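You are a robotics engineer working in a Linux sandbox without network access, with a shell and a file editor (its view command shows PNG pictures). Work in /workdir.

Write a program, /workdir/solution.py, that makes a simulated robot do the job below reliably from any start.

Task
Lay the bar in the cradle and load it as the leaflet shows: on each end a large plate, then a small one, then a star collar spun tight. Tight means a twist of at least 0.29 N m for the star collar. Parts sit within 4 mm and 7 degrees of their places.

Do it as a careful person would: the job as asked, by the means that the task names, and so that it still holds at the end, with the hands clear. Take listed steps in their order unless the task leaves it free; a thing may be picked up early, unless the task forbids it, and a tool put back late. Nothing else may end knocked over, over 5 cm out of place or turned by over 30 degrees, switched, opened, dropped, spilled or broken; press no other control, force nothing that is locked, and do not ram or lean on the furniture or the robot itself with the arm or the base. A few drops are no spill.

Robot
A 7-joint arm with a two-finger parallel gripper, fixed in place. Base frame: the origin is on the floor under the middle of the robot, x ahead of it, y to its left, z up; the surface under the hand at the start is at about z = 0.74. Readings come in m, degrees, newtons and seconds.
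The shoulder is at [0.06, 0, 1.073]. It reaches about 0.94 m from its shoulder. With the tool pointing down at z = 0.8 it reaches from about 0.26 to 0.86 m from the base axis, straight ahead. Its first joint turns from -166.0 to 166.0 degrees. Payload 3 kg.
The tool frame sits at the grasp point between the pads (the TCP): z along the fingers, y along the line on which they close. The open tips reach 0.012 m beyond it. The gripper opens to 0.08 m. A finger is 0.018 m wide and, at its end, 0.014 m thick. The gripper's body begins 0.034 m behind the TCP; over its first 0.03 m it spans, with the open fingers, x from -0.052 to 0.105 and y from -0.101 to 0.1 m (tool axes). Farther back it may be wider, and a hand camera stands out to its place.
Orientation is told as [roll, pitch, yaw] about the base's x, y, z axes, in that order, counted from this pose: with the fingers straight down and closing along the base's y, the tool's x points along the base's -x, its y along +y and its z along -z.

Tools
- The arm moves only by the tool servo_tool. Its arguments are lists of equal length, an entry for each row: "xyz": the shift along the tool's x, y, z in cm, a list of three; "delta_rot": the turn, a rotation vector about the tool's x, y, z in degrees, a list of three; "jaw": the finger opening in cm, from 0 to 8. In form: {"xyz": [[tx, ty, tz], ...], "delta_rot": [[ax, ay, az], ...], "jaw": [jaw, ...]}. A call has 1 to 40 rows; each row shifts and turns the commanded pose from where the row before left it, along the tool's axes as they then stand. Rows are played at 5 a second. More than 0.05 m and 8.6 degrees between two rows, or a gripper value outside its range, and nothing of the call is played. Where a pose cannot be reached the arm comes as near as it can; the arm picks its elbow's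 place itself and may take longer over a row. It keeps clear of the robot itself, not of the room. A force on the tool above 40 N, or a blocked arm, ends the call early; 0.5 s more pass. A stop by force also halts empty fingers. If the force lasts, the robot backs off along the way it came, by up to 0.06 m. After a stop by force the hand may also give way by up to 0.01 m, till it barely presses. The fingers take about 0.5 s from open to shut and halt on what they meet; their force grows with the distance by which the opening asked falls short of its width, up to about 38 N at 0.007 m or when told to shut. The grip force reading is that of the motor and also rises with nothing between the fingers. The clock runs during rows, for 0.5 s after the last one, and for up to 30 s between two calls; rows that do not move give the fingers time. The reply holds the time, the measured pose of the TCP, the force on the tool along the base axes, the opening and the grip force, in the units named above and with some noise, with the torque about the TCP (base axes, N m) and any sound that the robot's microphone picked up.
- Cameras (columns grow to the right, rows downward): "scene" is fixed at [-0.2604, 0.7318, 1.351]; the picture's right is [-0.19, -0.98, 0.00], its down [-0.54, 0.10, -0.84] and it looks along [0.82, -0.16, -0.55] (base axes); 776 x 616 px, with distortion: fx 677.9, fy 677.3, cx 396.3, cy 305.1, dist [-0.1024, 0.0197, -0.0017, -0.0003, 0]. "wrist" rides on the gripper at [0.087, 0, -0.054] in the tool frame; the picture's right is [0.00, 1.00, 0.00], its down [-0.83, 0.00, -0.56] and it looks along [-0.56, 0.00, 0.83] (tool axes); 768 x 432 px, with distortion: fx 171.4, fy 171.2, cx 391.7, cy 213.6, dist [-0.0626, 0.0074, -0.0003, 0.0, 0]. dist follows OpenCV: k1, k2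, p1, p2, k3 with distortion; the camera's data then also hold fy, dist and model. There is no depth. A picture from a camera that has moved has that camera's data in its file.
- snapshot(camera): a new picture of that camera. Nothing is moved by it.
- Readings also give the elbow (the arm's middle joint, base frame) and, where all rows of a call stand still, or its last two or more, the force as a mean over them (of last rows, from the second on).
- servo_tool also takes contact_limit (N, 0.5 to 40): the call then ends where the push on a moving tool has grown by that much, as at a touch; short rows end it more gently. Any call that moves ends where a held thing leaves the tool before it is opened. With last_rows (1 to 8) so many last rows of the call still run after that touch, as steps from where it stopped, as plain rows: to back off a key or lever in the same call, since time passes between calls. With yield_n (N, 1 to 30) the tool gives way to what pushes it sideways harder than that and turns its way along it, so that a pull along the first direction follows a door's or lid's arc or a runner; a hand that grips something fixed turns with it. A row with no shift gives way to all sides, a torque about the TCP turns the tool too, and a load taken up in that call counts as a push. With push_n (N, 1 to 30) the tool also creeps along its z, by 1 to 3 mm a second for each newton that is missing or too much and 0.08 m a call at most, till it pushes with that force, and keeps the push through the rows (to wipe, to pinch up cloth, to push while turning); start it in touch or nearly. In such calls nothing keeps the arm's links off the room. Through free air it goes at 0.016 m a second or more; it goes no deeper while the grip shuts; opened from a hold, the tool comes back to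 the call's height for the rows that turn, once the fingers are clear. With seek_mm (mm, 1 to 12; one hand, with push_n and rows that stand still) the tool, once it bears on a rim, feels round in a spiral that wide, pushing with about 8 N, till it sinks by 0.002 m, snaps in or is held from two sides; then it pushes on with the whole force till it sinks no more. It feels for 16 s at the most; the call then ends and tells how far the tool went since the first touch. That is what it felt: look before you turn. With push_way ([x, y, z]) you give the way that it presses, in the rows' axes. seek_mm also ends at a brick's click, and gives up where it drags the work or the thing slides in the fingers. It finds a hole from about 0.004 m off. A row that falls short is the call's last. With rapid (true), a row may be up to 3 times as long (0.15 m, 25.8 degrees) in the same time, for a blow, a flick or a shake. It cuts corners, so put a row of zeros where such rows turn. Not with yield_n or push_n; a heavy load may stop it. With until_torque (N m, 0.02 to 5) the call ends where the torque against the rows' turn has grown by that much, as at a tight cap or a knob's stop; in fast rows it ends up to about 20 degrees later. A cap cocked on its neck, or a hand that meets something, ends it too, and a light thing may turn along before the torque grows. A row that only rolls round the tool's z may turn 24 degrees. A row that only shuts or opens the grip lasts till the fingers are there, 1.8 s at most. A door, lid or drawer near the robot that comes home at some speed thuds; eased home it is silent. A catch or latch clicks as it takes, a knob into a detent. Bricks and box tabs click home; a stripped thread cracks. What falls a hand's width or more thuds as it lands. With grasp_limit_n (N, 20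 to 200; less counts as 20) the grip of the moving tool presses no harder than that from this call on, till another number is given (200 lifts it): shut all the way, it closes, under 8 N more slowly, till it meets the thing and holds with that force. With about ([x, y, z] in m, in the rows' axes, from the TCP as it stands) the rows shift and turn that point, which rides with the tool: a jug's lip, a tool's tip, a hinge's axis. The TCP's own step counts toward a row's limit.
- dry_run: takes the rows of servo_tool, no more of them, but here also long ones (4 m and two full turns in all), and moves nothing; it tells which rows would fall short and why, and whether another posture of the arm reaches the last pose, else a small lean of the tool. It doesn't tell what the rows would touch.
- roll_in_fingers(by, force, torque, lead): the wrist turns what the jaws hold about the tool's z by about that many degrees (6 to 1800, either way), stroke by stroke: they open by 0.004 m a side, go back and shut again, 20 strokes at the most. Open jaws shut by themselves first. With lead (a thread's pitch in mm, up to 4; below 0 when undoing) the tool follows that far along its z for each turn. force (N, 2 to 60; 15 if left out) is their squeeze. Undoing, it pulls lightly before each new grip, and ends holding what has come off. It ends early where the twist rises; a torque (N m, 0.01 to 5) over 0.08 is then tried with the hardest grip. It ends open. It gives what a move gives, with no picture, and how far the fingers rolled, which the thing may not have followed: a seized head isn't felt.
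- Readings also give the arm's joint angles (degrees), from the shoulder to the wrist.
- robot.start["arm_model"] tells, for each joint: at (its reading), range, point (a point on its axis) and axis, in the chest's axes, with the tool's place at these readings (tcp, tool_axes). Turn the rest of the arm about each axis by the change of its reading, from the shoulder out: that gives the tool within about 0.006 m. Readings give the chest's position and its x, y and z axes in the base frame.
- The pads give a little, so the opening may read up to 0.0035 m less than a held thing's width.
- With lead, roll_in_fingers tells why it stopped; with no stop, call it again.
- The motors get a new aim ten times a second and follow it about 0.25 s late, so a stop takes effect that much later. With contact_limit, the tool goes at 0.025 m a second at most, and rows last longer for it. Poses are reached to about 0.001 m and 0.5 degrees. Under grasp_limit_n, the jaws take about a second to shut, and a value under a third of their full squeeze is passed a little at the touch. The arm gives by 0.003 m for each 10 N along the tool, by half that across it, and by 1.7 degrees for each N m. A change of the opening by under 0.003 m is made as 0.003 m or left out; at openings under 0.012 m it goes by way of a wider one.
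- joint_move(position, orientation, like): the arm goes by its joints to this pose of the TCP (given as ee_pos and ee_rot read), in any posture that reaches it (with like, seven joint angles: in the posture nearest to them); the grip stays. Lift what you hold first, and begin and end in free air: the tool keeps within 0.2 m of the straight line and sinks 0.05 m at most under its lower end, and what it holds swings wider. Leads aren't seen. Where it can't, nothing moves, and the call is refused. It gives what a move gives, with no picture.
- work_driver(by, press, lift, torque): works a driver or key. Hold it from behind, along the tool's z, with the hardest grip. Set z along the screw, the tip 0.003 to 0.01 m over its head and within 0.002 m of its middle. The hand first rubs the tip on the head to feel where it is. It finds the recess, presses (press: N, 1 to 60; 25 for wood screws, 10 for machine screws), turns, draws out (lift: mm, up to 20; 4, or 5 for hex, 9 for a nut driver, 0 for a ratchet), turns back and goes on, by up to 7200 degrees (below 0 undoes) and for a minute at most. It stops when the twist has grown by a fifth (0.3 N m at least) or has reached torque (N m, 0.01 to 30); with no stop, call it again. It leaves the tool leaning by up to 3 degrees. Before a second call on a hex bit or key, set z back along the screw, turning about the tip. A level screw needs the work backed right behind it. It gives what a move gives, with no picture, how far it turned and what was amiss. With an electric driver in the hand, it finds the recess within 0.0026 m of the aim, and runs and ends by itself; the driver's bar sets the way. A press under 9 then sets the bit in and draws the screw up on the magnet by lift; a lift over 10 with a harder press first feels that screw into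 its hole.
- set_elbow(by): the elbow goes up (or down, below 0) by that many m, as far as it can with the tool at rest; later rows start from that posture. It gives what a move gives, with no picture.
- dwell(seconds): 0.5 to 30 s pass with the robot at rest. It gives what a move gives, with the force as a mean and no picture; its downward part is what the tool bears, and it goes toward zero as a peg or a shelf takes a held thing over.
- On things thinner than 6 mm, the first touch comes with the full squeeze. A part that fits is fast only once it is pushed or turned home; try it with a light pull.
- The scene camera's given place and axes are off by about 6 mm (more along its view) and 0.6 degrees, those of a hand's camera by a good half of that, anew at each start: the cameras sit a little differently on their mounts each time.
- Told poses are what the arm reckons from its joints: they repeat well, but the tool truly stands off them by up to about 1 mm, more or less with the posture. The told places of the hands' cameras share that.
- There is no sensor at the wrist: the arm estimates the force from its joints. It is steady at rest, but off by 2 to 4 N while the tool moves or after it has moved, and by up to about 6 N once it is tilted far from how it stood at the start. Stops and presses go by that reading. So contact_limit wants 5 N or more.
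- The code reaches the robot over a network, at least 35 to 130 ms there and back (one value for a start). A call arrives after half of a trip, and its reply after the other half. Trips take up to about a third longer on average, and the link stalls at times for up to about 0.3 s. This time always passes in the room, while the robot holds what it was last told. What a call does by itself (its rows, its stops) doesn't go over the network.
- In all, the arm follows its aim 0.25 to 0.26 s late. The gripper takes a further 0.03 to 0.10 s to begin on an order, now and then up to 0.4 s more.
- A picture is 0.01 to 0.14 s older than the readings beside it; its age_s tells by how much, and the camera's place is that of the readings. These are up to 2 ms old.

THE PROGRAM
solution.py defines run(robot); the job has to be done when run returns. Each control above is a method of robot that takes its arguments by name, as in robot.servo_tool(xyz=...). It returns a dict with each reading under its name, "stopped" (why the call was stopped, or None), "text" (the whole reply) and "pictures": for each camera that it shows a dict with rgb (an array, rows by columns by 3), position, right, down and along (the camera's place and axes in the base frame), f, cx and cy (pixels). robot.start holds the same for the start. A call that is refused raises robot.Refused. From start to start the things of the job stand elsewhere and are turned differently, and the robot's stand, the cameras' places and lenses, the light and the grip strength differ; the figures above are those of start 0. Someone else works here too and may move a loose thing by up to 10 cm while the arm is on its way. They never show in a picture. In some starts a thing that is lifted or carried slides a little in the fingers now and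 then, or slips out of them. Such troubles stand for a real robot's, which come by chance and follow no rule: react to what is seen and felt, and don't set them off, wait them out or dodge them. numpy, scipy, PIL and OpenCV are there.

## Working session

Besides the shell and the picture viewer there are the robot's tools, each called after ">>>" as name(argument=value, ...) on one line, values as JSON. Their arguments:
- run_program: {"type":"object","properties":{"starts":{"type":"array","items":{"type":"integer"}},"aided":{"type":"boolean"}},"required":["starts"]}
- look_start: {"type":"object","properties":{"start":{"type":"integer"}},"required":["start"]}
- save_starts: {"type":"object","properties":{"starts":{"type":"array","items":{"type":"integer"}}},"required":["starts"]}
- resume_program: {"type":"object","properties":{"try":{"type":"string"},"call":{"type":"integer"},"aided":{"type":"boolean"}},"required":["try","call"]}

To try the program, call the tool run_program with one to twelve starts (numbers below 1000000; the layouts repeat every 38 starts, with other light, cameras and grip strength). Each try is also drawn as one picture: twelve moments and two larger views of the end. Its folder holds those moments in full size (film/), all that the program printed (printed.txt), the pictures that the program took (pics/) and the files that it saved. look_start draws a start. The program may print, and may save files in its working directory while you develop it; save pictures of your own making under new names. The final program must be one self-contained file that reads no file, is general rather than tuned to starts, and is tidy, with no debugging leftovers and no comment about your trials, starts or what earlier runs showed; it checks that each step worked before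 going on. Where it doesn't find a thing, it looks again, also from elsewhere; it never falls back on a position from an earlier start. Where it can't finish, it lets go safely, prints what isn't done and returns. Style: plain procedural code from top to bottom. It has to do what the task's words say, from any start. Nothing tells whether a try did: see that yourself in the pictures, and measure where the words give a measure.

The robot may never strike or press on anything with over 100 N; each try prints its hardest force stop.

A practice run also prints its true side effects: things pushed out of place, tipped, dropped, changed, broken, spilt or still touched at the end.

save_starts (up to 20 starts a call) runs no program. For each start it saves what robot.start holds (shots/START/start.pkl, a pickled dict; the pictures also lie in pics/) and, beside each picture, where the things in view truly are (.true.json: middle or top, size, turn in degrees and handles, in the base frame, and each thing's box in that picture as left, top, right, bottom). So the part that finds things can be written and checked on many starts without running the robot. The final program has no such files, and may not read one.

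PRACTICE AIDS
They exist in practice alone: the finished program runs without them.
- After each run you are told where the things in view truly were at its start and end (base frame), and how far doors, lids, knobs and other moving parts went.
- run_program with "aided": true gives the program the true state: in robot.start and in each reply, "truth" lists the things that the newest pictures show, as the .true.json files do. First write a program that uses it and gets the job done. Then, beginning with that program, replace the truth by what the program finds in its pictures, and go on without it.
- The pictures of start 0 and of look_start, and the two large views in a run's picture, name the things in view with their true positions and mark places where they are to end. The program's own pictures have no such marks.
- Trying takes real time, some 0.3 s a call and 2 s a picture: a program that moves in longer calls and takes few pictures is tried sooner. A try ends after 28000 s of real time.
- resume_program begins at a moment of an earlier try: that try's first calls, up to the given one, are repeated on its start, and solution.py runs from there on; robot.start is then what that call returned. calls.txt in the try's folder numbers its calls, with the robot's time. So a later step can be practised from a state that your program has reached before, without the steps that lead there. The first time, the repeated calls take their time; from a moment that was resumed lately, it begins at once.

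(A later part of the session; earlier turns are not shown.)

```bash
cd /workdir && cat src/f_job.py src/g_run.py
```

```text
# ---------------------------------------------------------------- the steps of the job

def check_hold(arm, name):
    if arm.reading["width"] < 0.006:
        raise Trouble(f"the {name} slipped out of the fingers")


def draw_near(arm, scene, name):
    """Where a stand's collar is all but out of reach, draw the stand a little nearer by the plate in its slot."""
    stand = scene[name]
    excess = reach(stand.p + stand.R @ SLOTS["collar"]) - 0.835
    if excess > 0.003:
        pull = -min(0.032, 0.01 + 1.2 * excess) * stand.R[:, 0]
        move(arm, shifted(arm.aim, pull), shifted(arm.aim, 0.95 * pull), step=0.004, contact_limit=20)
        put(scene, with_load(scene, name), stand.p + 0.95 * pull, stand.R)


def tilted(tilt, roll, yaw=0):
    """A tool attitude that closes across a part's bore: tilted out of its plane with the camera's side going down,
    and rolled about its axis."""
    return turn(AXIS, roll) @ turn(UP, yaw) @ turn(ACROSS, -tilt) @ pointing_down(0)


def grips_for(thing):
    """The ways to take the bar or a part, with some more for a part that has fallen."""
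    if thing.shape is BAR:
        attitudes = [(abs(lean), tilted(0, lean, yaw)) for lean in range(-24, 25, 4) for yaw in (0, 180)]
        return [Grip(lean, -(0.002 + 0.0002 * lean) * R[:, 2], R, 0.046, 0.027) for lean, R in attitudes]
    half, radius = corners_of(thing.shape).max(0)[:2]
    attitudes = [(abs(lean) + 5 * abs(tilt), turn(AXIS, lean) @ turn(ACROSS, tilt) @ pointing_down(yaw))
                 for lean in range(-45, 46, 5) for tilt in (0, -4, 4) for yaw in (-90, 90)]
    by_faces = [Grip(cost, (0.009 - radius) * R[:, 2], R, 0.036, 2 * half - 0.001) for cost, R in attitudes]
    rolls = range(0, 360, 60 if thing.shape is COLLAR else 15)
    from_face = [(100 + abs(tilt + 65) + 2000 * out, out * AXIS, tilted(tilt, roll))
                 for tilt in range(-75, -44, 10) for roll in rolls for out in (0.004, 0.0075, 0.0105)]
    if thing.shape is COLLAR:
        attitudes = [(tilt + 4 * abs(roll), 0.0025 + 0.00035 * abs(roll), tilted(tilt, roll, yaw))
                     for tilt in (15, 20, 25) for roll in (0, -5, 5, -10, 10) for yaw in (0, 180)]
        usual = [Grip(cost, -out * R[:, 2], R, 0.07, 0.05) for cost, out, R in attitudes]
        more = ([Grip(*way, 0.068, 0.05) for way in from_face]
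                + [g._replace(cost=g.cost + 200, p=0.6 * g.p, direct=False) for g in by_faces])
    elif thing.shape is SMALL:
        usual, more = by_faces, [Grip(*way, 0.08, 0.071) for way in from_face]
    else:
        attitudes = [tilted(-77, roll) for roll in rolls]
        usual, more = by_faces, [Grip(100, 0.009 * AXIS + s * 0.029 * R[:, 1], R, 0.044, 0.036, False)
                                 for R in attitudes for s in SIDES]
    return usual if thing.on else usual + more


def take(arm, scene, name, height):
    """Pick a thing up and lift its middle to this height. Tells whether it can go to its place in this grip."""
    thing = scene[name]
    choice, pose = hover(arm, scene, name, grips_for(thing))
    approach = pose[1][:, 2]
    settle(arm, shifted(pose, -0.04 * approach), contact_limit=15)
    move(arm, pose, step=0.01, rest=1, contact_limit=15)
    if shortfall(arm, pose, approach) > 0.004:
        raise Trouble(f"the fingers met something on their way to the {name}")
    p, R = tool_pose(arm.reading)
    if abs(grip(arm, 0) - choice.width) > 0.005:
        raise Trouble(f"the fingers did not close on the {name}")
    axis = thing.R[:, 0] @ R
    squared = axis * (ACROSS if abs(axis[1]) > 0.7 else 1 - ACROSS)
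    arm.hold = (thing.p - p) @ R * [1, not choice.direct, 1], rotation(swing(axis, unit(squared))) @ R.T @ thing.R
    stand, thing.on = thing.on, "hand"
    if stand and name.endswith("small plate"):
        draw_near(arm, scene, stand)
    arm.taken = arm.aim
    move(arm, shifted(arm.aim, max(height - thing.p[2], 0.03) * UP), step=0.015, rest=1)
    check_hold(arm, name)
    return choice.direct


def pinched(arm):
    return abs(arm.hold[1][1, 0]) > 0.7


def on_table(scene, p):
    """How far a place lies behind the line up to which the table is known to reach."""
    leaflet = scene["leaflet"]
    return (p - leaflet.p) @ leaflet.R[:, 1] + leaflet.room


def stand_up(arm, scene, name):
    """Stand the held part on its rim, in a free place where the hand can take it the usual way."""
    thing, points = scene[name], obstacles(scene)
    steps, choices = np.arange(-0.3, 0.31, 0.025), []
    for p in at_height(scene["cradle"].p, TABLE + corners_of(thing.shape)[:, 1].max()) + lattice(steps, steps, [0]):
        room = np.linalg.norm((points - p)[:, :2], axis=1).min()
        if room > 0.05 and 0.02 < on_table(scene, p) < scene["leaflet"].room - 0.05 and 0.45 < reach(p) < 0.76:
            for side in (0,) if pinched(arm) else (-70, -50, 50, 70):
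                u = level(bearing(p) + side)
                attitude = pointing_down(heading(u) + 90) if pinched(arm) else tilted(-77, 0, heading(u) + 180)
                pose = holding(arm, p, u, attitude)
                gap = min(clearance(points, shifted(pose, by), HAND, 0) for by in (0 * u, -0.04 * pose[1][:, 2]))
                cost = np.linalg.norm(p - thing.p) - 3 * min(room, 0.09) - 20 * min(gap, wrist_room(pose)[0], 0.02)
                choices.append((cost, p, pose))
    if not choices:
        raise Trouble(f"there is no room to stand the {name} up")
    _, p, pose = min(choices, key=lambda choice: choice[0])
    travel(arm, scene, shifted(pose, 0.03 * UP))
    check_hold(arm, name)
    move(arm, shifted(pose, -0.002 * UP), step=0.005, rest=1, contact_limit=8)
    grip(arm, arm.reading["width"] + 0.008)
    thing.p, thing.R, thing.on = p, pose[1] @ arm.hold[1], None
    clear = shifted(arm.aim, -0.04 * pose[1][:, 2])
    move(arm, clear, step=0.005)
    move(arm, (at_height(clear[0], HOVER), clear[1]))
    find_again(arm, scene, name)


def fetch(arm, scene, name):
    """Take a part in a grip in which it can go on the bar. Gives the tool's attitude for that."""
    for _ in range(3):
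        if take(arm, scene, name, BAR_HEIGHT):
            u = outward(scene, name)
            if pinched(arm):
                return pointing_down(heading(outward(scene, "left")) - 90)
            upright = [holding(arm, u, u, pointing_down(heading(u) + yaw))[1] for yaw in (0, 180)]
            return min(upright, key=lambda R: R[:, 2] @ u)
        stand_up(arm, scene, name)
    raise Trouble(f"the {name} does not stay upright")


def line_up(arm, scene, name, goal, freedom):
    """Carry the held thing to a pose by the cradle, and from there measure both in one picture."""
    thing = scene[name]
    for _ in range(5):
        travel(arm, scene, goal())
        p, R = tool_pose(arm.reading)
        thing.p, thing.R = p + R @ arm.hold[0], R @ arm.hold[1]
        views = [look(arm)]
        if not measure(views, scene, [name], freedom, least=0.25, shifts=[-slid * UP for slid in (0, 0.005, 0.01)]):
            raise Trouble(f"the {name} does not show in the hand")
        arm.hold = (thing.p - p) @ R, R.T @ thing.R
        if len(locate(arm, scene, "cradle", views)) == 1 and np.linalg.norm(goal()[0] - p) < 0.012:
            return
    raise Trouble("the cradle could not be pinned down")


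def holding(arm, centre, u, attitude):
    """The tool pose, near this attitude, that has the held thing's middle at centre and its axis along u."""
    axis = attitude @ arm.hold[1][:, 0]
    R = rotation(swing(axis * np.sign(axis @ u), u)) @ attitude
    return centre - R @ arm.hold[0], R


def square_cradle(arm, scene):
    """Turn the cradle so that the bar will lie across the arm, with the open fingers in its notches."""
    cradle = scene["cradle"]
    for _ in range(4):
        error = wrap(bearing(cradle.p) + 96 - heading(cradle.R[:, 0]), 180)
        if -14 < error < 8:
            return
        tip = cradle.R.T @ level(bearing(cradle.p) - 90)
        yaw = bearing(cradle.p) + 6 - error - heading(cradle.R[:, 0])
        grips = [Grip(lean, (0.088 + 0.0004 * lean) * UP, turn(tip, lean) @ pointing_down(yaw), 0.08)
                 for lean in range(0, 17, 2)]
        _, (p, R) = hover(arm, scene, "cradle", grips)
        error = wrap(bearing(cradle.p) + 96 - heading(cradle.R[:, 0]), 180)
        lean = rotation(swing(-UP, R[:, 2]))
        lag = 7 * np.sign(error)
        poses = [(p, lean @ turn(UP, a) @ lean.T @ R) for a in np.linspace(0, error + lag, int(abs(error) / 2.2) + 4)]
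        settle(arm, shifted(poses[0], 0.035 * UP))
        if move(arm, poses[0], step=0.01, contact_limit=12):
            move(arm, *poses)
            turned = heading(arm.aim[1][:, 1]) - heading(R[:, 1]) - lag
            move(arm, (p, lean @ turn(UP, turned) @ lean.T @ R), step=0.002)
            put(scene, ["cradle"], cradle.p, turn(UP, turned) @ cradle.R)
        move(arm, (at_height(p, HOVER), arm.aim[1]), rest=1)
        locate(arm, scene, "cradle")
    raise Trouble("the cradle could not be turned")


def parking_place(scene):
    """A place for the cradle in easy reach, clear of the stands and of the table's edge."""
    start = scene["cradle"].p
    out, side = level(bearing(start)), level(bearing(start) + 90)
    slots = [scene[f"{end} stand"].p + scene[f"{end} stand"].R @ SLOTS["large plate"] for end in ("right", "left")]

    def cost(p):
        room = min(np.linalg.norm((p - slot)[:2]) for slot in slots)
        faults = [0.03 - (start - p) @ out, reach(p) - 0.68, 0.19 - room, 0.07 - on_table(scene, p)]
        return np.linalg.norm(p - start) + np.maximum(faults, 0) @ [2, 3, 5, 10]

    return min((start - 0.01 * a * out + 0.01 * b * side for a in range(13) for b in range(-5, 6)), key=cost)


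def lay_bar(arm, scene, name):
    bar, cradle = scene[name], scene["cradle"]
    square_cradle(arm, scene)
    take(arm, scene, name, 0.865)

    def over(height, miss=0.0):
        u, seat = outward(scene, "left"), at_height(cradle.p, BAR_HEIGHT)
        attitudes = [turn(u, -lean) @ pointing_down(heading(u)) for lean in range(0, 31, 5)]
        attitude = next((R for R in attitudes if wrist_room((seat, R))[0] > 0.01), attitudes[-1])
        return holding(arm, seat + miss * u + height * UP, u, attitude)

    for miss in (0, 0, 0.002, -0.002, 0.004, -0.004):
        line_up(arm, scene, name, lambda: over(0.04), (3, 0.3, 2, 0, 3, 0))
        settle(arm, over(0.04, miss))
        check_hold(arm, name)
        move(arm, over(-0.001, miss), step=0.005, rest=1, contact_limit=20)
        check_hold(arm, name)
        if shortfall(arm, over(0, miss), -UP) < 0.009:
            break
        move(arm, over(0.04, miss), rest=1)
    else:
        raise Trouble("the bar did not go into the cradle")
    bar.p, bar.R, bar.on = at_height(cradle.p, BAR_HEIGHT), cradle.R, "cradle"
    p, R = tool_pose(arm.reading)
    move(arm, (p + 0.001 * UP + parking_place(scene) - cradle.p, R), step=0.008, rest=1)
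    put(scene, with_load(scene, "cradle"), cradle.p + (tool_pose(arm.reading)[0] - p) * [1, 1, 0], cradle.R)
    grip(arm, 0.05)
    move(arm, (at_height(arm.aim[0], HOVER + 0.02), arm.aim[1]), rest=1)
    locate(arm, scene, "cradle")


def start_on_bar(arm, scene, name, attitude, front, inside, raised, freedom):
    """Bring the held part before its end of the bar and ease it on. Gives the tool pose with the part at inside."""
    def on_axis(distance, across=0.0, up=0.0):
        u = outward(scene, name)
        return holding(arm, scene["bar"].p + distance * u + across * np.cross(UP, u) + up * UP, u, attitude)

    for miss in TRIES:
        line_up(arm, scene, name, lambda: on_axis(front, up=raised), freedom)
        settle(arm, on_axis(front, *miss))
        check_hold(arm, name)
        move(arm, on_axis(inside, *miss), step=0.003, rest=1)
        check_hold(arm, name)
        if shortfall(arm, on_axis(inside, *miss), -outward(scene, name)) < 0.0025:
            return on_axis(inside, *miss)
        move(arm, on_axis(front, *miss), step=0.005, rest=1)
    raise Trouble(f"the {name} did not go on the bar")


def let_go_on_bar(arm, scene, name, opening, distance):
    thing, u = scene[name], outward(scene, name)
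    grip(arm, opening)
    thing.p, thing.on = scene["bar"].p + distance * u, "cradle"
    move(arm, (at_height(arm.aim[0], HOVER + 0.02), arm.aim[1]), rest=1)


def distance_out(arm, scene, name):
    """Look how far from the middle of the bar a part sits."""
    views = locate(arm, scene, "cradle")
    if not measure(views, scene, [name], (5, 0, 0, 8 * name.endswith("collar"), 0, 0), least=0.25):
        raise Trouble(f"the {name} is not on the bar")
    return (scene[name].p - scene["bar"].p) @ outward(scene, name)


def start_plate(arm, scene, name):
    """Put a plate on the bar: a large one all the way, a small one as far as the fingers have room."""
    plate = scene[name]
    attitude = fetch(arm, scene, name)
    freedom = (0.3, 3, 3, 0, 0.5, 0.5) if pinched(arm) else (2, 2, 2, 0, 4, 4)
    pose = start_on_bar(arm, scene, name, attitude, 0.125, 0.108, 0, freedom)
    u, stop = outward(scene, name), SEATS["large plate"] + 0.0005 if plate.shape is LARGE else 0.099
    move(arm, shifted(pose, (stop - 0.108) * u), step=0.004, rest=1, contact_limit=15)
    reached = 0.108 + (tool_pose(arm.reading)[0] - pose[0]) @ u
    plate.R = scene["cradle"].R
    let_go_on_bar(arm, scene, name, min(arm.reading["width"] + 0.007, 0.08), reached)


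def load_plate(arm, scene, name):
    """Put a plate on the bar and push it home with the shut fingers."""
    plate, seat = scene[name], SEATS[name.split(" ", 1)[1]]
    half, radius = corners_of(plate.shape).max(0)[:2]
    if plate.on != "cradle":
        start_plate(arm, scene, name)
    for slack in (0.0025, 0.006, 0.006):
        distance = distance_out(arm, scene, name)
        if distance < seat + slack:
            return
        u, attitude = outward(scene, name), pointing_down(heading(outward(scene, "left")) - 90)
        home = scene["bar"].p + (seat + half + 0.0105) * u + (radius - 0.008) * UP, attitude
        behind = shifted(home, (distance - seat + 0.011) * u)
        travel(arm, scene, (at_height(behind[0], HOVER), attitude), jaw=0)
        move(arm, behind)
        move(arm, home, step=0.004, rest=1, contact_limit=15)
        move(arm, shifted(home, 0.008 * u), (at_height(home[0] + 0.008 * u, HOVER + 0.02), attitude), rest=1)
        plate.p = scene["bar"].p + seat * u
    raise Trouble(f"the {name} is not home")


def start_collar(arm, scene, name):
    """Put a collar on the bar and give it a first turn into the thread."""
    collar = scene[name]
    attitude = turn(outward(scene, name), 15) @ fetch(arm, scene, name)
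    freedom = (2, 0.5, 2, 5, 4, 1) if abs(arm.hold[1][1, 1]) > 0.9 else (2, 2, 2, 5, 4, 4)
    p, R = start_on_bar(arm, scene, name, attitude, 0.128, 0.11, 0.05, freedom)
    u = outward(scene, name)
    p, centre = p - 0.007 * u, p + R @ arm.hold[0]
    move(arm, (p, R), step=0.002)
    move(arm, *[(centre + turn(-u, a) @ (p - centre), turn(-u, a) @ R) for a in range(5, 31, 5)])
    collar.R = arm.aim[1] @ arm.hold[1]
    let_go_on_bar(arm, scene, name, 0.066, 0.1054)


def at_collar(scene, name, distance, angle, tilt=15, height=0.003):
    """The tool pose astride a collar, rolled by an angle about the bar in the sense that tightens."""
    u = outward(scene, name)
    roll = turn(-u, angle)
    return (scene["bar"].p + distance * u + roll @ UP * height,
            roll @ turn(np.cross(UP, u), tilt) @ pointing_down(heading(u) + 180))


def view_end(arm, scene, name):
    travel(arm, scene, at_collar(scene, name, 0.035, 0, tilt=0, height=0.085), jaw=0.066)


def stroke_range(scene, name):
    """The sixth of a turn, most nearly upright, through which the arm can roll the hand about a collar."""
    away = 1 if name.startswith("right") else -1
    far = next((a for a in range(30, 0, -2) if wrist_room(at_collar(scene, name, 0.11, away * a))[0] > 0.005), 0)
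    return sorted((away * far, away * (far - 60)))


def stroke_collar(arm, scene, name, ends):
    """Turn a collar on by its flats, a sixth of a turn at most at a time, in strokes that end at these angles."""
    collar, u = scene[name], outward(scene, name)
    low, _ = stroke_range(scene, name)
    flats = np.degrees(np.arctan2(-collar.R[2, 1], collar.R[:, 1] @ np.cross(UP, u))) + 30
    distance = max((collar.p - scene["bar"].p) @ u, SEATS["collar"])
    move(arm, shifted(at_collar(scene, name, distance + 0.01, 0), 0.07 * UP), jaw=0.066)
    if not settle(arm, at_collar(scene, name, distance + 0.0065, 0), contact_limit=15):
        raise Trouble(f"the fingers met something on their way to the {name}")
    for end in ends:
        angle = low + (flats - low + 1) % 60 - 1
        end = max(end, angle)
        move(arm, at_collar(scene, name, distance + 0.0065, angle))
        if not 0.043 < grip(arm, 0) < 0.054:
            raise Trouble(f"the fingers did not close on the {name}")
        distance = max(distance - PITCH * (end - angle) / 360, SEATS["collar"])
        move(arm, at_collar(scene, name, distance + 0.0065, end))
        flats = end + 30 * (arm.reading["width"] > 0.0487)
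        grip(arm, 0.066)
        collar.p, collar.R = scene["bar"].p + distance * u, turn(-u, flats + 30) @ turn(UP, heading(u))
    move(arm, at_collar(scene, name, distance + 0.0065, 0),
         shifted(at_collar(scene, name, distance + 0.015, 0), 0.07 * UP))
    return flats == ends[-1]


def wring_collar(arm, scene, name, angle, height):
    """Push down with one finger on a lobe and one on the far rim of the small plate, so that the bar cannot
    turn along. Gives the least twist (N m) that the push and the squeeze have put on the collar."""
    stack = [name.replace("collar", kind) for kind in SEATS]
    view_end(arm, scene, name)
    views = locate(arm, scene, "cradle")
    u = outward(scene, name)
    for part, seat in zip(stack, SEATS.values()):
        scene[part].p = scene["bar"].p + seat * u
    if not measure(views, scene, stack, (4, 2, 0, 0, 0, 0), least=0.25):
        raise Trouble(f"the {name} and its plates do not show on the bar")
    roll = turn(-u, angle)
    across, up = roll @ np.cross(UP, u), roll @ UP
    R = roll @ turn(UP, -9) @ turn(np.cross(UP, u), 20) @ pointing_down(heading(u) + 180)
    p = scene[name].p - 0.001 * u - 0.0055 * across + height * up
    move(arm, (p + 0.01 * u + 0.05 * up, R), (p + 0.01 * u + 0.022 * up, R), jaw=0.078)
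    settle(arm, (p + 0.012 * up, R))
    move(arm, (p, R), step=0.005, rest=1)
    free, push = np.array(arm.reading["force"]), 0
    if 0.057 < grip(arm, 0) < 0.067:
        for depth in np.arange(0.002, 0.022, 0.002):
            move(arm, (p - depth * up - 0.3 * depth * across, R), rest=1)
            push = max(push, (arm.reading["force"] - free) @ up)
            if push > 20 or shortfall(arm, (p, R), -up) < -0.01:
                break
        move(arm, tool_pose(arm.reading), rest=1)
    squeeze = arm.reading["grip_force"]
    grip(arm, 0.078)
    move(arm, (p + 0.01 * u + 0.05 * up, R))
    return 0.024 * push - 0.001 * squeeze


def spin_collar(arm, scene, name):
    """Run a collar down its thread to the plates, then wring it till it has borne the twist several times."""
    for batch in range(7):
        view_end(arm, scene, name)
        if distance_out(arm, scene, name) < SEATS["collar"] + 0.003 and batch >= 3:
            break
        stroke_collar(arm, scene, name, [stroke_range(scene, name)[1]] * 14)
    else:
        raise Trouble(f"the {name} does not run down to the plates")
    twists = []
    for height in (0.008, 0.009, 0.007, 0.01) * 2:
        low, high = stroke_range(scene, name)
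        if stroke_collar(arm, scene, name, [high, high, low + 21]):
            twists.append(wring_collar(arm, scene, name, low + 30, height))
        if sum(twist > 1.3 * TIGHT for twist in twists) == 3:
            break
    if sum(twist > TIGHT for twist in twists) < 2:
        raise Trouble(f"the {name} is not tight")


def load_collar(arm, scene, name):
    if scene[name].on != "cradle":
        start_collar(arm, scene, name)
    spin_collar(arm, scene, name)


# ---------------------------------------------------------------- the job

def let_go(arm, scene):
    """Put back what the hand holds, open it and lift it clear."""
    for name in with_load(scene, "hand")[1:]:
        if arm.reading["width"] > 0.006:
            travel(arm, scene, shifted(arm.taken, 0.04 * UP))
            move(arm, arm.taken, step=0.005, rest=1, contact_limit=10)
        scene[name].p, scene[name].on = arm.aim[0], None
    if arm.jaw == 0:
        grip(arm, min(arm.reading["width"] + 0.016, 0.08))
    move(arm, (at_height(arm.aim[0], max(arm.aim[0][2], 0.92)), arm.aim[1]), step=0.015)


def attempt(arm, scene, step, name):
    """Do a step. Where it goes wrong, find the thing again and start the step anew."""
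    for tries in range(6):
        try:
            if tries:
                let_go(arm, scene)
                find_again(arm, scene, name)
            return step(arm, scene, name)
        except Trouble as trouble:
            print(f"Trouble: {trouble}.")
    raise Trouble(f"the {name} could not be put in its place")


def run(robot):
    arm = SimpleNamespace(robot=robot, reading=robot.start, aim=tool_pose(robot.start), jaw=0.08,
                          shift=np.zeros(3), hold=None, taken=None)
    scene = survey(arm)
    attempt(arm, scene, lay_bar, "bar")
    for kind in SEATS:
        for side in ("right", "left"):
            attempt(arm, scene, load_collar if kind == "collar" else load_plate, f"{side} {kind}")
    move(arm, (at_height(arm.aim[0], 1.0), arm.aim[1]), jaw=0.08)
```

```bash
cd /workdir && cat tools/dev.py tools/exp_drop.py tools/exp_span.py; cat tools/lg.sh; cat tools/fits.py tools/sub.py; ls runs | tail -30
```

```text
# ======================= dev only =======================
import pickle, traceback, builtins, time as _time, base64
np.set_printoptions(precision=4, suppress=True, linewidth=200)
D = {"truth": None, "calls": 0, "pics": 2, "fits": []}
def log(*a):
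    with open("log.txt", "a") as f: builtins.print(*a, file=f)
def print(*a):
    if "notes" in D and str(a[0]).startswith("Trouble"): D["notes"].append("!" + a[0][9:].replace("the ", "").replace("right ", "").replace("left ", "")[:28] + "@%d" % D["calls"])
    else: builtins.print(*a)
    log("PRINT", *a)
class Spy:
    def __init__(s, r): s.r = r; s.start = r.start; s.Refused = r.Refused
    def __getattr__(s, k):
        def call(**kw):
            r = getattr(s.r, k)(**kw); D["calls"] += 1
            if "truth" in r and k == "snapshot": D["truth"] = r["truth"]
            if k == "snapshot":
                r["pictures"][kw["camera"]]["call"] = D["calls"]; log("  [%d] snap %s" % (D["calls"], kw["camera"])); return r
            extra = [l for l in r["text"].split("\n") if not l.startswith(("t:", "ee_", "force:", "wrist_t", "width", "grip_f", "joint", "elbow", "chest", "pictures", "stopped in", "stops so", "mean f"))]
            log("  [%d] %s n%d j%.1f t%.0f p" % (D["calls"], k[:5], len(kw.get("xyz", [])), kw.get("jaw", [0])[0], r["t"]), r["ee_pos"], r["ee_rot"], "F", r["force"], "w", r["width"], r["grip_force"], "q", np.round(r["joint angles"]).astype(int).tolist(), ("STOP " + r["stopped"][:150]) if r["stopped"] else "", " | ".join(extra)[:300])
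            return r
        return call
def truth_of(name, p):
    key = {"large plate": "large", "small plate": "small"}.get(name.split(" ", 1)[-1], name.split(" ")[-1])
    T = D["truth"]; T = (T["things"] if isinstance(T, dict) else T) or []
    T = [t for t in T if key in t["name"]]
    return min(T, key=lambda t: np.linalg.norm((t["centre"] - p)[:2])) if T else None
def err(name, thing):
    t = truth_of(name, thing.p)
    if not t: return "%s at %s yaw %.1f" % (name, thing.p, heading(thing.R[:, 0]))
    d = (thing.p - t["centre"]) * 1e3; flat = name.endswith(("cradle", "stand")); u = unit(thing.R[:, 0] * [1, 1, 0] + 1e-9)
    return "%s err ax %.1f lat %.1f z %.1f yaw %.1f tilt %s" % (name, d @ u, d @ np.cross(UP, u), 0 if flat else d[2], wrap(heading(u) - t["yaw"] - (0 if flat else 90), 180), t["tilt"])
_fit = fit
def fit(*a, **k):
    r = _fit(*a, **k); D["share"] = r[0]; D.setdefault("shares", []).append(r[0]); return r
_measure = measure
def measure(views, scene, names, freedom, **k):
    before = pickle.dumps(scene); p0 = scene[names[0]].p
    D["shares"] = []
    ok = _measure(views, scene, names, freedom, **k)
    D["fits"].append(dict(calls=[v["picture"].get("call") for v in views], shift=D["arm"].shift, fingers=[v["fingers"] for v in views], before=before, after=pickle.dumps(scene), names=names, freedom=freedom, k=k, truth=D["truth"], share=D["share"]))
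    log("MEASURE#%d" % (len(D["fits"]) - 1), ok, "/".join("%.2f" % s for s in D["shares"]), "moved %.1f" % (1e3 * np.linalg.norm(scene[names[0]].p - p0)), "; ".join(err(n, scene[n]) for n in names[:2]))
    return ok
_any_pose = any_pose
def any_pose(views, shape, place, others, seeds):
    score, p, R = r = _any_pose(views, shape, place, others, seeds)
    t = truth_of({id(BAR): "bar", id(LARGE): "a large plate", id(SMALL): "a small plate", id(COLLAR): "a collar"}[id(shape)], p)
    tilt = np.degrees(np.arccos(abs(R[2, 0])))
    log("POSE %.2f" % score, p, "tilt %.0f" % tilt, "true", t and (np.round(1e3 * (p - t["centre"])), t["tilt"]))
    if "notes" in D: D["notes"].append("[%.2f z%.0f t%.0f r%.2f e%.0f]" % (score, 1e3 * (p[2] - TABLE), tilt, reach(p), 1e3 * np.linalg.norm(p - t["centre"]) if t else -1))
    D.setdefault("poses", []).append(dict(calls=[v["picture"].get("call") for v in views], shift=D["arm"].shift, fingers=[v["fingers"] for v in views], shape=shape, place=place, others=others, seeds=seeds, true=t, found=r))
    pickle.dump(D["poses"], open("poses.pkl", "wb"))
    return r
_choose = choose
def choose(scene, name, grips):
    g = _choose(scene, name, grips); t = scene[name]; pose = t.p + t.R @ g.p, t.R @ g.R; pts = obstacles(scene, [name])
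    log("CHOOSE", name, t.on, "cost %.0f" % g.cost, "hand %.1f fingers %.1f" % (1e3 * clearance(pts, pose, HAND), 1e3 * clearance(pts, pose, fingers(g.opening))), "stretch %.3f roll %.0f" % wrist_room(pose), "lean %.0f" % np.degrees(np.arccos(-pose[1][2, 2])))
    return g
def traced(f):
    def g(*a, **k):
        if a and hasattr(a[0], "robot"): D["arm"] = a[0]
        log(">>", f.__name__, *[x for x in a if isinstance(x, (str, int, float))], "call", D["calls"])
        if f.__name__ in CHECKPOINTS and len(a) > 1:
            pickle.dump(({k: v for k, v in vars(a[0]).items() if k not in ("robot", "reading")}, a[1:]), open("state_%d.pkl" % D["calls"], "wb"))
        r = f(*a, **k)
        if f.__name__ == "survey":
            for n, t in r.items(): log("   ", err(n, t))
        elif f.__name__ in ("find", "search"): log("<<", f.__name__, [(round(x[0], 2), x[1].round(3).tolist(), round(heading(x[2][:, 0]))) for x in r])
        elif isinstance(r, (float, int, bool, str)): log("<<", f.__name__, r)
        return r
    return g
CHECKPOINTS = ("lay_bar", "load_plate", "start_collar", "spin_collar", "find_again", "stand_up")
for _n in CHECKPOINTS + ("survey", "take", "start_on_bar", "distance_out", "stroke_collar", "wring_collar", "look_round", "find", "search", "let_go"):
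    if _n in globals(): globals()[_n] = traced(globals()[_n])
_run = run
def run(robot):
    t0 = _time.time()
    try: (globals().get("experiment") or _run)(Spy(robot))
    except Exception: print(traceback.format_exc()[-700:])
    finally:
        pickle.dump(D["fits"], open("fits.pkl", "wb")); print("calls", D["calls"], "real %.0f" % (_time.time() - t0))


DROP = {"armed": False}
_line_up = line_up
def line_up(arm, scene, name, goal, freedom):
    if not DROP["armed"]: return _line_up(arm, scene, name, goal, freedom)
    DROP["armed"] = False
    poses = way(arm.aim, goal())
    k = int(DROP["rng"].integers(1, len(poses)))
    (p, R), rows, jaws = arm.aim, [], []
    for i, (g, A) in enumerate(poses[:k + 2]):
        rows.append(((100 * R.T @ (g - p)).round(2).tolist(), Rotation.from_matrix(R.T @ A).as_rotvec(degrees=True).round(2).tolist()))
        p, R = g, A
        jaws.append(0 if i < k else 100 * (arm.reading["width"] + 0.012))
    rows += [([0, 0, 0], [0, 0, 0])] * 2; jaws += [100 * (arm.reading["width"] + 0.012)] * 2
    arm.reading = arm.robot.servo_tool(xyz=[r[0] for r in rows[:40]], delta_rot=[r[1] for r in rows[:40]], jaw=jaws[:40])
    arm.aim = tool_pose(arm.reading); arm.jaw = jaws[-1] / 100
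    scene[name].p, scene[name].on = arm.aim[0], None
    raise Trouble("forced %d/%d" % (k, len(poses)))
def short_collar(arm, scene, name):
    if scene[name].on != "cradle": start_collar(arm, scene, name)
    view_end(arm, scene, name); distance_out(arm, scene, name)
    stroke_collar(arm, scene, name, [stroke_range(scene, name)[1]] * 3)
def experiment(robot):
    arm = SimpleNamespace(robot=robot, reading=robot.start, aim=tool_pose(robot.start), jaw=0.08,
                          shift=np.zeros(3), hold=None, taken=None)
    scene = survey(arm)
    DROP["rng"] = np.random.default_rng(int(1e5 * abs(scene["bar"].p[0])))
    steps = [(lay_bar, "bar")] + [(short_collar if kind == "collar" else load_plate, f"{side} {kind}") for kind in SEATS for side in ("right", "left")]
    result = []
    for step, name in steps:
        DROP["armed"] = name != "bar" or DROP["rng"].random() < 0.5; D["notes"] = []
        try: attempt(arm, scene, step, name); ok = "ok"
        except Trouble as t: ok = "FAILED"
        builtins.print(name, ok, " ".join(D["notes"]))
        if ok != "ok": break


def experiment(robot):
    arm = SimpleNamespace(robot=robot, reading=robot.start, aim=tool_pose(robot.start), jaw=0.08,
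                          shift=np.zeros(3), hold=None)
    scene = survey(arm)
    cradle = scene["cradle"]
    variants = [("notch", 0.072, 0.828), ("diag", 0.08, 0.812), ("diag", 0.072, 0.812), ("diag", 0.08, 0.824), ("notch", 0.08, 0.834)]
    for kind, jaw, z in variants:
        for rep in range(2):
            err = wrap(bearing(cradle.p) + 96 - heading(cradle.R[:, 0]), 180)
            sense = 1 if err > 0 else -1
            amount = 50
            off = 0 if kind == "notch" else -48 * sense
            yaw = bearing(cradle.p) + 45 + wrap(heading(cradle.R[:, 0]) + off + 90 + sense * 28 - bearing(cradle.p) - 45, 180) - sense * 28 - heading(cradle.R[:, 0])
            p, R = hover(arm, scene, "cradle", [(0, ((z - TABLE) * UP, pointing_down(yaw)))], jaw)
            h0, p0 = heading(cradle.R[:, 0]), cradle.p
            settle(arm, (at_height(p, 0.865), R))
            ok = move(arm, (p, R), step=0.01, contact_limit=12)
            ok2 = ok and move(arm, *[(p, turn(UP, a) @ R) for a in np.linspace(0, sense * (amount + 8), 24)])
            F, zz, yy = arm.reading["force"], arm.reading["ee_pos"][2], wrap(heading(tool_pose(arm.reading)[1][:, 1]) - heading(R[:, 1]))
            turned = heading(arm.aim[1][:, 1]) - heading(R[:, 1]) - 8 * sense
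            move(arm, (p, turn(UP, turned) @ R), step=0.002)
            put(scene, ["cradle"], cradle.p, turn(UP, turned) @ cradle.R)
            move(arm, (at_height(p, HOVER), arm.aim[1]), rest=1)
            locate(arm, scene, "cradle")
            log("RESULT", kind, jaw, z, ok, ok2, "hand %.0f turned %.0f moved %.0f" % (yy, wrap(heading(cradle.R[:, 0]) - h0), 1e3 * np.linalg.norm(cradle.p - p0)), F, "rise %.1f" % (1e3 * (zz - z)))
#!/bin/bash
# lg.sh run from to  -> compact log lines between calls
awk -v a=$2 -v b=$3 '{ if (match($0,/^  \[[0-9]+\]/)) n=substr($0,4,RLENGTH-4)+0; if (n>=a && n<=b) print }' runs/$1/log.txt | grep -v "snap wrist\|>> search\|>> find" | sed 's/servo //; s/np.float64//g; s/, /,/g; s/ tilt [0-9]*//g; s/stopped in //; s/(the readings.*//; s/; the commanded.*//' | cut -c1-${4:-170}
import sys,glob,pickle,os; sys.path.insert(0,'tools')
exec(open('tools/vis.py').read())
for f in ('d_motion','e_scene','f_job'): exec(open(f'src/{f}.py').read())
if os.path.exists('src/g_run.py'): exec(open('src/g_run.py').read())
_C={}
def picfile(run,call):
    if run not in _C:
        snaps=[int(l.split()[0]) for l in open(f'runs/{run}/calls.txt') if 'snapshot' in l]
        fs=sorted(f for f in glob.glob(f'runs/{run}/pics/*.png') if not os.path.basename(f).startswith('000'))
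        _C[run]=dict(zip(snaps,fs))
    return _C[run][call]
def fits(run): return pickle.load(open(f'runs/{run}/fits.pkl','rb'))
def ortho(sc):
    for t in sc.values(): t.R=Rotation.from_matrix(t.R).as_matrix()
    return sc
def views_of(run,f):
    V=[]
    for c,fg in zip(f['calls'],f['fingers']):
        v=make_view(load(picfile(run,c)),f['shift']); v['fingers']=fg; V.append(v)
    return V
def show_fit(run,f,scene=None,size=600):
    sc=scene or ortho(pickle.loads(f['after'])); v=views_of(run,f)[0]
    own=[s for n in f['names'] for s in placed(sc[n].shape,sc[n].p,sc[n].R)]; oth=[s for n in sc if n not in f['names'] for s in placed(sc[n].shape,sc[n].p,sc[n].R)]
    im,p=draw(v,own,others=oth,sc=5); return crop(im,p,size)
def tru(f,name,p):
    key={"large plate":"large","small plate":"small"}.get(name.split(" ",1)[-1],name.split(" ")[-1])
    T=f['truth']; T=(T['things'] if isinstance(T,dict) else T) or []; T=[t for t in T if key in t['name']]
    return min(T,key=lambda t:np.linalg.norm((t['centre']-p)[:2])) if T else None
def sub(f,a,b):
    s=open(f).read(); assert s.count(a)==1,(f,a,s.count(a)); open(f,'w').write(s.replace(a,b))
def between(f,a,b,new):
    s=open(f).read(); i=s.index(a); j=s.index(b,i) if b else len(s); open(f,'w').write(s[:i]+new+s[j:])
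034_start6
034_start7
034_start8
034_start9
035_start12
035_start13
035_start14
035_start15
035_start19
035_start21
036_start0
036_start1
036_start10
036_start13
036_start14
036_start19
036_start20
036_start26
036_start3
036_start31
036_start35
036_start8
037_start12
037_start15
037_start21
037_start22
037_start24
037_start27
037_start28
037_start29
```

```bash
cd /workdir && ls runs/037_start22 && cat runs/037_start22/printed.txt | cut -c1-600 && grep -n "PRINT\|POSE\|CHOOSE\|>> stand_up\|>> load_plate\|sound\|thud" runs/037_start22/log.txt | cut -c1-200 | head -70
```

```text
calls.txt
film
film.png
fits.pkl
log.txt
pics
poses.pkl
printed.txt
solution.py
state_113.pkl
state_125.pkl
state_131.pkl
state_143.pkl
state_150.pkl
state_155.pkl
state_174.pkl
state_179.pkl
state_207.pkl
state_216.pkl
state_234.pkl
state_241.pkl
state_246.pkl
state_274.pkl
state_283.pkl
state_295.pkl
state_316.pkl
state_325.pkl
state_337.pkl
state_358.pkl
state_367.pkl
state_379.pkl
state_40.pkl
state_443.pkl
state_452.pkl
state_464.pkl
state_49.pkl
state_6.pkl
state_61.pkl
state_68.pkl
state_71.pkl
state_83.pkl
state_90.pkl
state_95.pkl
bar ok 
right large plate ok !forced 2/5.@48 [0.68 z12 t6 r0.58 e1] !stopped in row 3: held thing@69 [0.77 z21 t19 r0.58 e1] [0.73 z8 t3 r0.54 e2] !fingers met something on the@112 [0.74 z7 t3 r0.54 e2] !fingers met something on the@130 [0.73 z7 t3 r0.54 e2] [0.77 z8 t3 r0.50 e2] [0.73 z45 t89 r0.50 e1]
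left large plate ok !forced 7/8.@215 [0.25 z91 t84 r0.56 e143] [0.77 z8 t3 r0.58 e2] [0.70 z45 t90 r0.53 e1]
right small plate ok !forced 2/6.@282 [0.76 z29 t1 r0.62 e1]
left small plate ok !forced 4/9.@324 [0.63 z38 t90 r0.63 e1]
right collar ok !forced 6/25.@366 [0.74 z32 t7 r0.69 e2]
left collar ok !forced 4/25.@451 [0.57 z33 t55 r0.68 e1]
calls 498 real 1264
35:CHOOSE cradle None cost 0 hand 51.5 fingers 76.0 stretch 0.191 roll 73 lean 0
47:CHOOSE cradle None cost 0 hand 71.0 fingers 76.0 stretch 0.190 roll 31 lean 0
60:CHOOSE bar None cost 0 hand 16.6 fingers 12.0 stretch 0.321 roll 100 lean 0
82:>> load_plate right large plate call 40
84:CHOOSE right large plate right stand cost 0 hand 45.2 fingers 14.2 stretch 0.185 roll 50 lean 0
97:PRINT Trouble: forced 2/5.
114:POSE 0.68 [0.5558 0.292  0.7516] tilt 6 true (array([-0., -0.,  1.]), 6)
115:>> load_plate right large plate call 61
117:CHOOSE right large plate None cost 100 hand 0.2 fingers 4.1 stretch 0.243 roll 101 lean 9
127:>> stand_up right large plate call 68
129:PRINT Trouble: stopped in row 3: the held thing left the tool; the commanded pose is now the measured one.
147:POSE 0.77 [0.5764 0.2725 0.7612] tilt 19 true (array([ 0., -1.,  0.]), 18)
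148:>> load_plate right large plate call 83
150:CHOOSE right large plate None cost 100 hand 9.7 fingers 10.1 stretch 0.263 roll 17 lean 28
160:>> stand_up right large plate call 90
168:  [96] servo n19 j4.4 t199 p [0.5068, 0.1126, 0.9998] [0.0, 0.0, -23.4] F [-0.4, -0.1, -0.9] w 0.0441 0.0 q [-101, 21, 116, 140, -24, 52, 56]  heard: thud
180:POSE 0.73 [0.5367 0.2514 0.7479] tilt 3 true (array([ 1., -1.,  2.]), 0)
182:CHOOSE right large plate None cost 100 hand 11.9 fingers 1.8 stretch 0.286 roll 18 lean 13
189:PRINT Trouble: the fingers met something on their way to the right large plate.
206:POSE 0.74 [0.5368 0.2512 0.7471] tilt 3 true (array([ 1., -1.,  1.]), 0)
207:>> load_plate right large plate call 125
209:CHOOSE right large plate None cost 100 hand 11.7 fingers 1.8 stretch 0.286 roll 18 lean 13
216:PRINT Trouble: the fingers met something on their way to the right large plate.
233:POSE 0.73 [0.5369 0.2513 0.7472] tilt 3 true (array([ 1., -1.,  1.]), 0)
234:>> load_plate right large plate call 143
236:CHOOSE right large plate None cost 100 hand 25.0 fingers 1.8 stretch 0.273 roll 16 lean 13
246:>> stand_up right large plate call 150
254:  [156] servo n19 j4.4 t339 p [0.5069, 0.1136, 1.0005] [0.1, 0.0, -23.3] F [0.0, 0.6, -0.7] w 0.0444 0.0 q [-89, 34, 107, 138, -39, 59, 66]  heard: thud
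266:POSE 0.77 [0.5129 0.205  0.7481] tilt 3 true (array([ 1., -0.,  2.]), 0)
268:CHOOSE right large plate None cost 100 hand 25.0 fingers 1.8 stretch 0.311 roll 18 lean 13
278:>> stand_up right large plate call 174
298:POSE 0.73 [0.5037 0.2226 0.7855] tilt 89 true (array([ 1., -0.,  0.]), 90)
300:CHOOSE right large plate None cost 0 hand 32.4 fingers 70.0 stretch 0.301 roll -40 lean 1
326:>> load_plate left large plate call 207
328:CHOOSE left large plate left stand cost 0 hand 45.1 fingers 14.2 stretch 0.139 roll -30 lean 0
341:PRINT Trouble: forced 7/8.
358:POSE 0.25 [0.4031 0.447  0.8308] tilt 84 true (array([ 90., -71.,  85.]), 0)
365:POSE 0.77 [0.3135 0.5179 0.748 ] tilt 3 true (array([ 0., -0.,  2.]), 0)
366:>> load_plate left large plate call 234
368:CHOOSE left large plate None cost 100 hand 11.3 fingers 1.8 stretch 0.251 roll 19 lean 13
378:>> stand_up left large plate call 241
398:POSE 0.70 [0.3062 0.4737 0.7854] tilt 90 true (array([ 0., -0.,  0.]), 90)
400:CHOOSE left large plate None cost 0 hand 20.9 fingers 50.0 stretch 0.261 roll 20 lean 1
426:>> load_plate right small plate call 274
428:CHOOSE right small plate right stand cost 0 hand 41.7 fingers 14.3 stretch 0.142 roll 56 lean 0
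441:PRINT Trouble: forced 2/6.
458:POSE 0.76 [0.6149 0.2768 0.769 ] tilt 1 true (array([-0., -0.,  1.]), 0)
459:>> load_plate right small plate call 295
461:CHOOSE right small plate None cost 115 hand 11.9 fingers -0.1 stretch 0.171 roll 93 lean 25
496:>> load_plate left small plate call 316
498:CHOOSE left small plate left stand cost 0 hand 49.7 fingers 14.3 stretch 0.110 roll -33 lean 0
511:PRINT Trouble: forced 4/9.
528:POSE 0.63 [0.3045 0.5792 0.7778] tilt 90 true (array([1., 0., 1.]), 90)
529:>> load_plate left small plate call 337
531:CHOOSE left small plate None cost 0 hand 45.1 fingers 30.8 stretch 0.163 roll -21 lean 0
568:CHOOSE right collar right stand cost 15 hand 18.1 fingers 2.6 stretch 0.129 roll -36 lean 15
581:PRINT Trouble: forced 6/25.
598:POSE 0.74 [0.703  0.2479 0.7724] tilt 7 true (array([-0., -1.,  1.]), 173)
601:CHOOSE right collar None cost 108 hand 33.3 fingers 1.5 stretch 0.042 roll 160 lean 18
689:CHOOSE left collar left stand cost 15 hand 18.1 fingers 2.6 stretch 0.103 roll 60 lean 15
702:PRINT Trouble: forced 4/25.
719:POSE 0.57 [0.2182 0.6661 0.7731] tilt 55 true (array([ 0., -1.,  1.]), 52)
722:CHOOSE left collar None cost 15 hand 17.5 fingers 2.7 stretch 0.128 roll 48 lean 33
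768:PRINT calls 498 real 1264
```

```bash
cd /workdir && tools/lg.sh 037_start22 83 97 230; echo; tools/lg.sh 037_start22 150 157 230; echo; tools/lg.sh 037_start22 174 180 230; tools/lg.sh 037_start22 61 70 230
```

```text
POSE 0.77 [0.5764 0.2725 0.7612] true (array([ 0.,-1., 0.]),18)
>> load_plate right large plate call 83
>> take right large plate 0.8245 call 83
CHOOSE right large plate None cost 100 hand 9.7 fingers 10.1 stretch 0.263 roll 17 lean 28
  [84] n13 j4.4 t169 p [0.5934,0.2538,0.8949] [-18.4,-21.6,53.4] F [0.2,-0.5,-0.2] w 0.0441 0.1 q [51,20,-25,136,-6,-1,-15]  
MEASURE#11 True 0.89 moved 0.4 right large plate err ax -0.5 lat 0.0 z 0.2 yaw -41.7
  [86] n4 j4.4 t174 p [0.5753,0.251,0.8138] [-18.4,-21.7,52.9] F [0.7,-0.7,0.7] w 0.0441 0.1 q [49,31,-22,136,-4,-12,-12]  
  [87] n2 j4.4 t174 p [0.5754,0.2511,0.8139] [-18.4,-21.7,52.9] F [0.9,-0.6,0.6] w 0.0441 0.1 q [49,31,-22,136,-4,-12,-12]  
  [88] n6 j4.4 t177 p [0.5926,0.2539,0.7773] [-18.4,-21.6,53.4] F [-1.3,-0.3,1.3] w 0.0441 0.1 q [44,38,-18,131,-5,-14,-12]  
  [89] n2 j0.0 t178 p [0.5926,0.2538,0.7774] [-18.3,-21.4,53.3] F [-1.0,0.4,0.9] w 0.0367 29.0 q [44,38,-18,131,-5,-14,-12]  
  [90] n6 j0.0 t180 p [0.5933,0.2533,0.8403] [-18.1,-21.6,53.2] F [-1.2,0.8,-4.5] w 0.036 27.3 q [46,28,-20,134,-6,-7,-13]  
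<< take False
>> stand_up right large plate call 90
  [91] n28 j0.0 t187 p [0.4739,0.2211,0.8166] [-1.0,76.7,-103.8] F [-0.7,-0.2,-1.9] w 0.036 27.1 q [-76,90,62,150,6,0,58]  
  [92] n8 j0.0 t190 p [0.4741,0.2224,0.7883] [2.0,77.2,-101.3] F [-1.5,0.9,-2.0] w 0.036 27.1 q [-76,94,58,148,5,0,55] STOP row 8: the force on the tool changed by as much as was asked
  [93] n2 j4.4 t191 p [0.4741,0.2224,0.7883] [2.0,77.2,-101.3] F [-2.0,1.1,1.8] w 0.0441 0.1 q [-76,94,58,148,5,0,55]  
  [94] n9 j4.4 t193 p [0.4651,0.1846,0.7967] [0.9,77.1,-102.4] F [-1.3,0.5,-3.4] w 0.0441 0.0 q [-82,89,58,151,5,5,55]  
  [95] n4 j4.4 t195 p [0.4653,0.1846,0.8938] [0.6,77.0,-102.7] F [-1.9,0.6,-2.6] w 0.0441 0.0 q [-86,81,72,159,10,4,64]  
>> look_round call 95
  [96] n19 j4.4 t199 p [0.5068,0.1126,0.9998] [0.0,0.0,-23.4] F [-0.4,-0.1,-0.9] w 0.0441 0.0 q [-101,21,116,140,-24,52,56]  heard: thud

  [150] n7 j0.0 t321 p [0.5539,0.2288,0.8332] [-0.7,-12.9,38.3] F [-0.8,0.7,-5.8] w 0.0367 29.0 q [-30,34,48,132,-59,22,28]  
<< take False
>> stand_up right large plate call 150
  [151] n26 j0.0 t328 p [0.4737,0.2216,0.8159] [1.3,76.7,-101.6] F [-1.8,1.4,-3.3] w 0.0364 28.5 q [-78,94,56,150,-23,0,81]  
  [152] n8 j0.0 t330 p [0.4733,0.2222,0.7875] [1.1,77.4,-102.2] F [-1.6,0.4,-3.3] w 0.0364 28.7 q [-78,97,53,147,-23,1,77] STOP row 8: the force on the tool changed by as much as was asked
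  [153] n2 j4.4 t331 p [0.4734,0.2222,0.7875] [0.9,77.4,-102.3] F [-1.4,1.7,0.4] w 0.0444 0.0 q [-78,97,53,147,-23,1,77]  
  [154] n9 j4.4 t334 p [0.4643,0.1845,0.7953] [-0.2,77.3,-103.4] F [-0.3,0.9,-3.0] w 0.0444 0.1 q [-85,94,53,150,-23,6,76]  
  [155] n4 j4.4 t335 p [0.4641,0.1841,0.8938] [-0.4,77.2,-103.7] F [-1.1,0.2,-5.3] w 0.0444 0.1 q [-88,85,65,158,-18,5,85]  
>> look_round call 155
  [156] n19 j4.4 t339 p [0.5069,0.1136,1.0005] [0.1,0.0,-23.3] F [0.0,0.6,-0.7] w 0.0444 0.0 q [-89,34,107,138,-39,59,66]  heard: thud

  [174] n7 j0.0 t378 p [0.5305,0.1808,0.8332] [-0.4,-12.9,36.6] F [-0.9,-1.1,-6.0] w 0.0367 28.8 q [-52,43,64,137,-76,31,35]  
<< take False
>> stand_up right large plate call 174
  [175] n26 j0.0 t385 p [0.4742,0.2218,0.8152] [-0.1,76.8,-102.9] F [-0.6,0.7,-3.6] w 0.0364 28.7 q [-79,97,53,147,-42,2,96]  
  [176] n8 j0.0 t387 p [0.4728,0.2226,0.7872] [1.2,77.3,-102.1] F [-1.4,0.1,-2.2] w 0.0364 28.4 q [-79,99,51,146,-34,2,86] STOP row 8: the force on the tool changed by as much as was asked
  [177] n2 j4.4 t388 p [0.4729,0.2226,0.7872] [1.1,77.3,-102.2] F [-1.5,-0.4,1.4] w 0.0444 0.2 q [-79,99,51,146,-34,2,86]  
  [178] n8 j4.4 t391 p [0.4642,0.1844,0.7954] [1.2,77.3,-102.2] F [-1.4,0.2,0.6] w 0.0444 0.0 q [-86,96,51,149,-30,7,82]  
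  [179] n4 j4.4 t392 p [0.4638,0.1851,0.8945] [0.9,77.1,-102.4] F [-0.9,0.0,-0.7] w 0.0444 0.0 q [-88,87,64,158,-25,5,91]  
>> look_round call 179
  [180] n19 j4.4 t397 p [0.5066,0.1136,1.0] [0.0,-0.1,-23.4] F [0.4,0.3,-1.5] w 0.0444 0.2 q [-87,37,106,138,-42,61,69]  
POSE 0.68 [0.5558 0.292  0.7516] true (array([-0.,-0., 1.]),6)
>> load_plate right large plate call 61
>> take right large plate 0.8245 call 61
CHOOSE right large plate None cost 100 hand 0.2 fingers 4.1 stretch 0.243 roll 101 lean 9
  [62] n6 j4.4 t120 p [0.5317,0.2752,0.896] [-2.8,-8.0,125.8] F [0.3,1.8,-0.2] w 0.0441 0.0 q [43,15,-14,129,20,37,-112]  
MEASURE#10 True 0.80 moved 0.2 right large plate err ax 0.2 lat 0.2 z 0.6 yaw -88.1
  [64] n5 j4.4 t125 p [0.5323,0.2694,0.798] [-2.8,-8.1,126.3] F [0.2,0.2,0.5] w 0.0441 0.0 q [39,28,-9,127,29,26,-121]  
  [65] n2 j4.4 t126 p [0.5331,0.2697,0.799] [-3.0,-7.8,126.0] F [0.6,0.7,-0.7] w 0.0441 0.0 q [40,27,-9,128,29,26,-121]  
  [66] n6 j4.4 t128 p [0.5317,0.2756,0.759] [-3.1,-7.8,125.9] F [-1.1,-0.2,1.3] w 0.0437 0.0 q [38,33,-6,125,32,22,-123]  
  [67] n2 j0.0 t129 p [0.5317,0.2756,0.7593] [-2.9,-8.0,125.8] F [-0.9,0.8,2.9] w 0.0364 28.9 q [37,33,-6,125,32,22,-122]  
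  [68] n6 j0.0 t131 p [0.5311,0.2747,0.83] [-2.2,-7.8,125.5] F [0.0,-0.9,-9.0] w 0.036 28.3 q [42,23,-12,128,26,30,-117]  
<< take False
>> stand_up right large plate call 68
  [69] n40 j0.0 t134 p [0.5314,0.2745,0.8712] [-3.2,-9.4,121.4] F [-0.3,0.3,-0.4] w 0.0 21.0 q [42,18,-13,129,25,33,-112] STOP row 3: the held thing left the tool
PRINT Trouble: row 3: the held thing left the tool
>> let_go call 69
  [70] n2 j1.6 t135 p [0.5315,0.2744,0.8712] [-3.2,-9.4,121.4] F [-0.4,0.1,-0.5] w 0.0161 0.0 q [42,18,-13,129,25,33,-112]  
```

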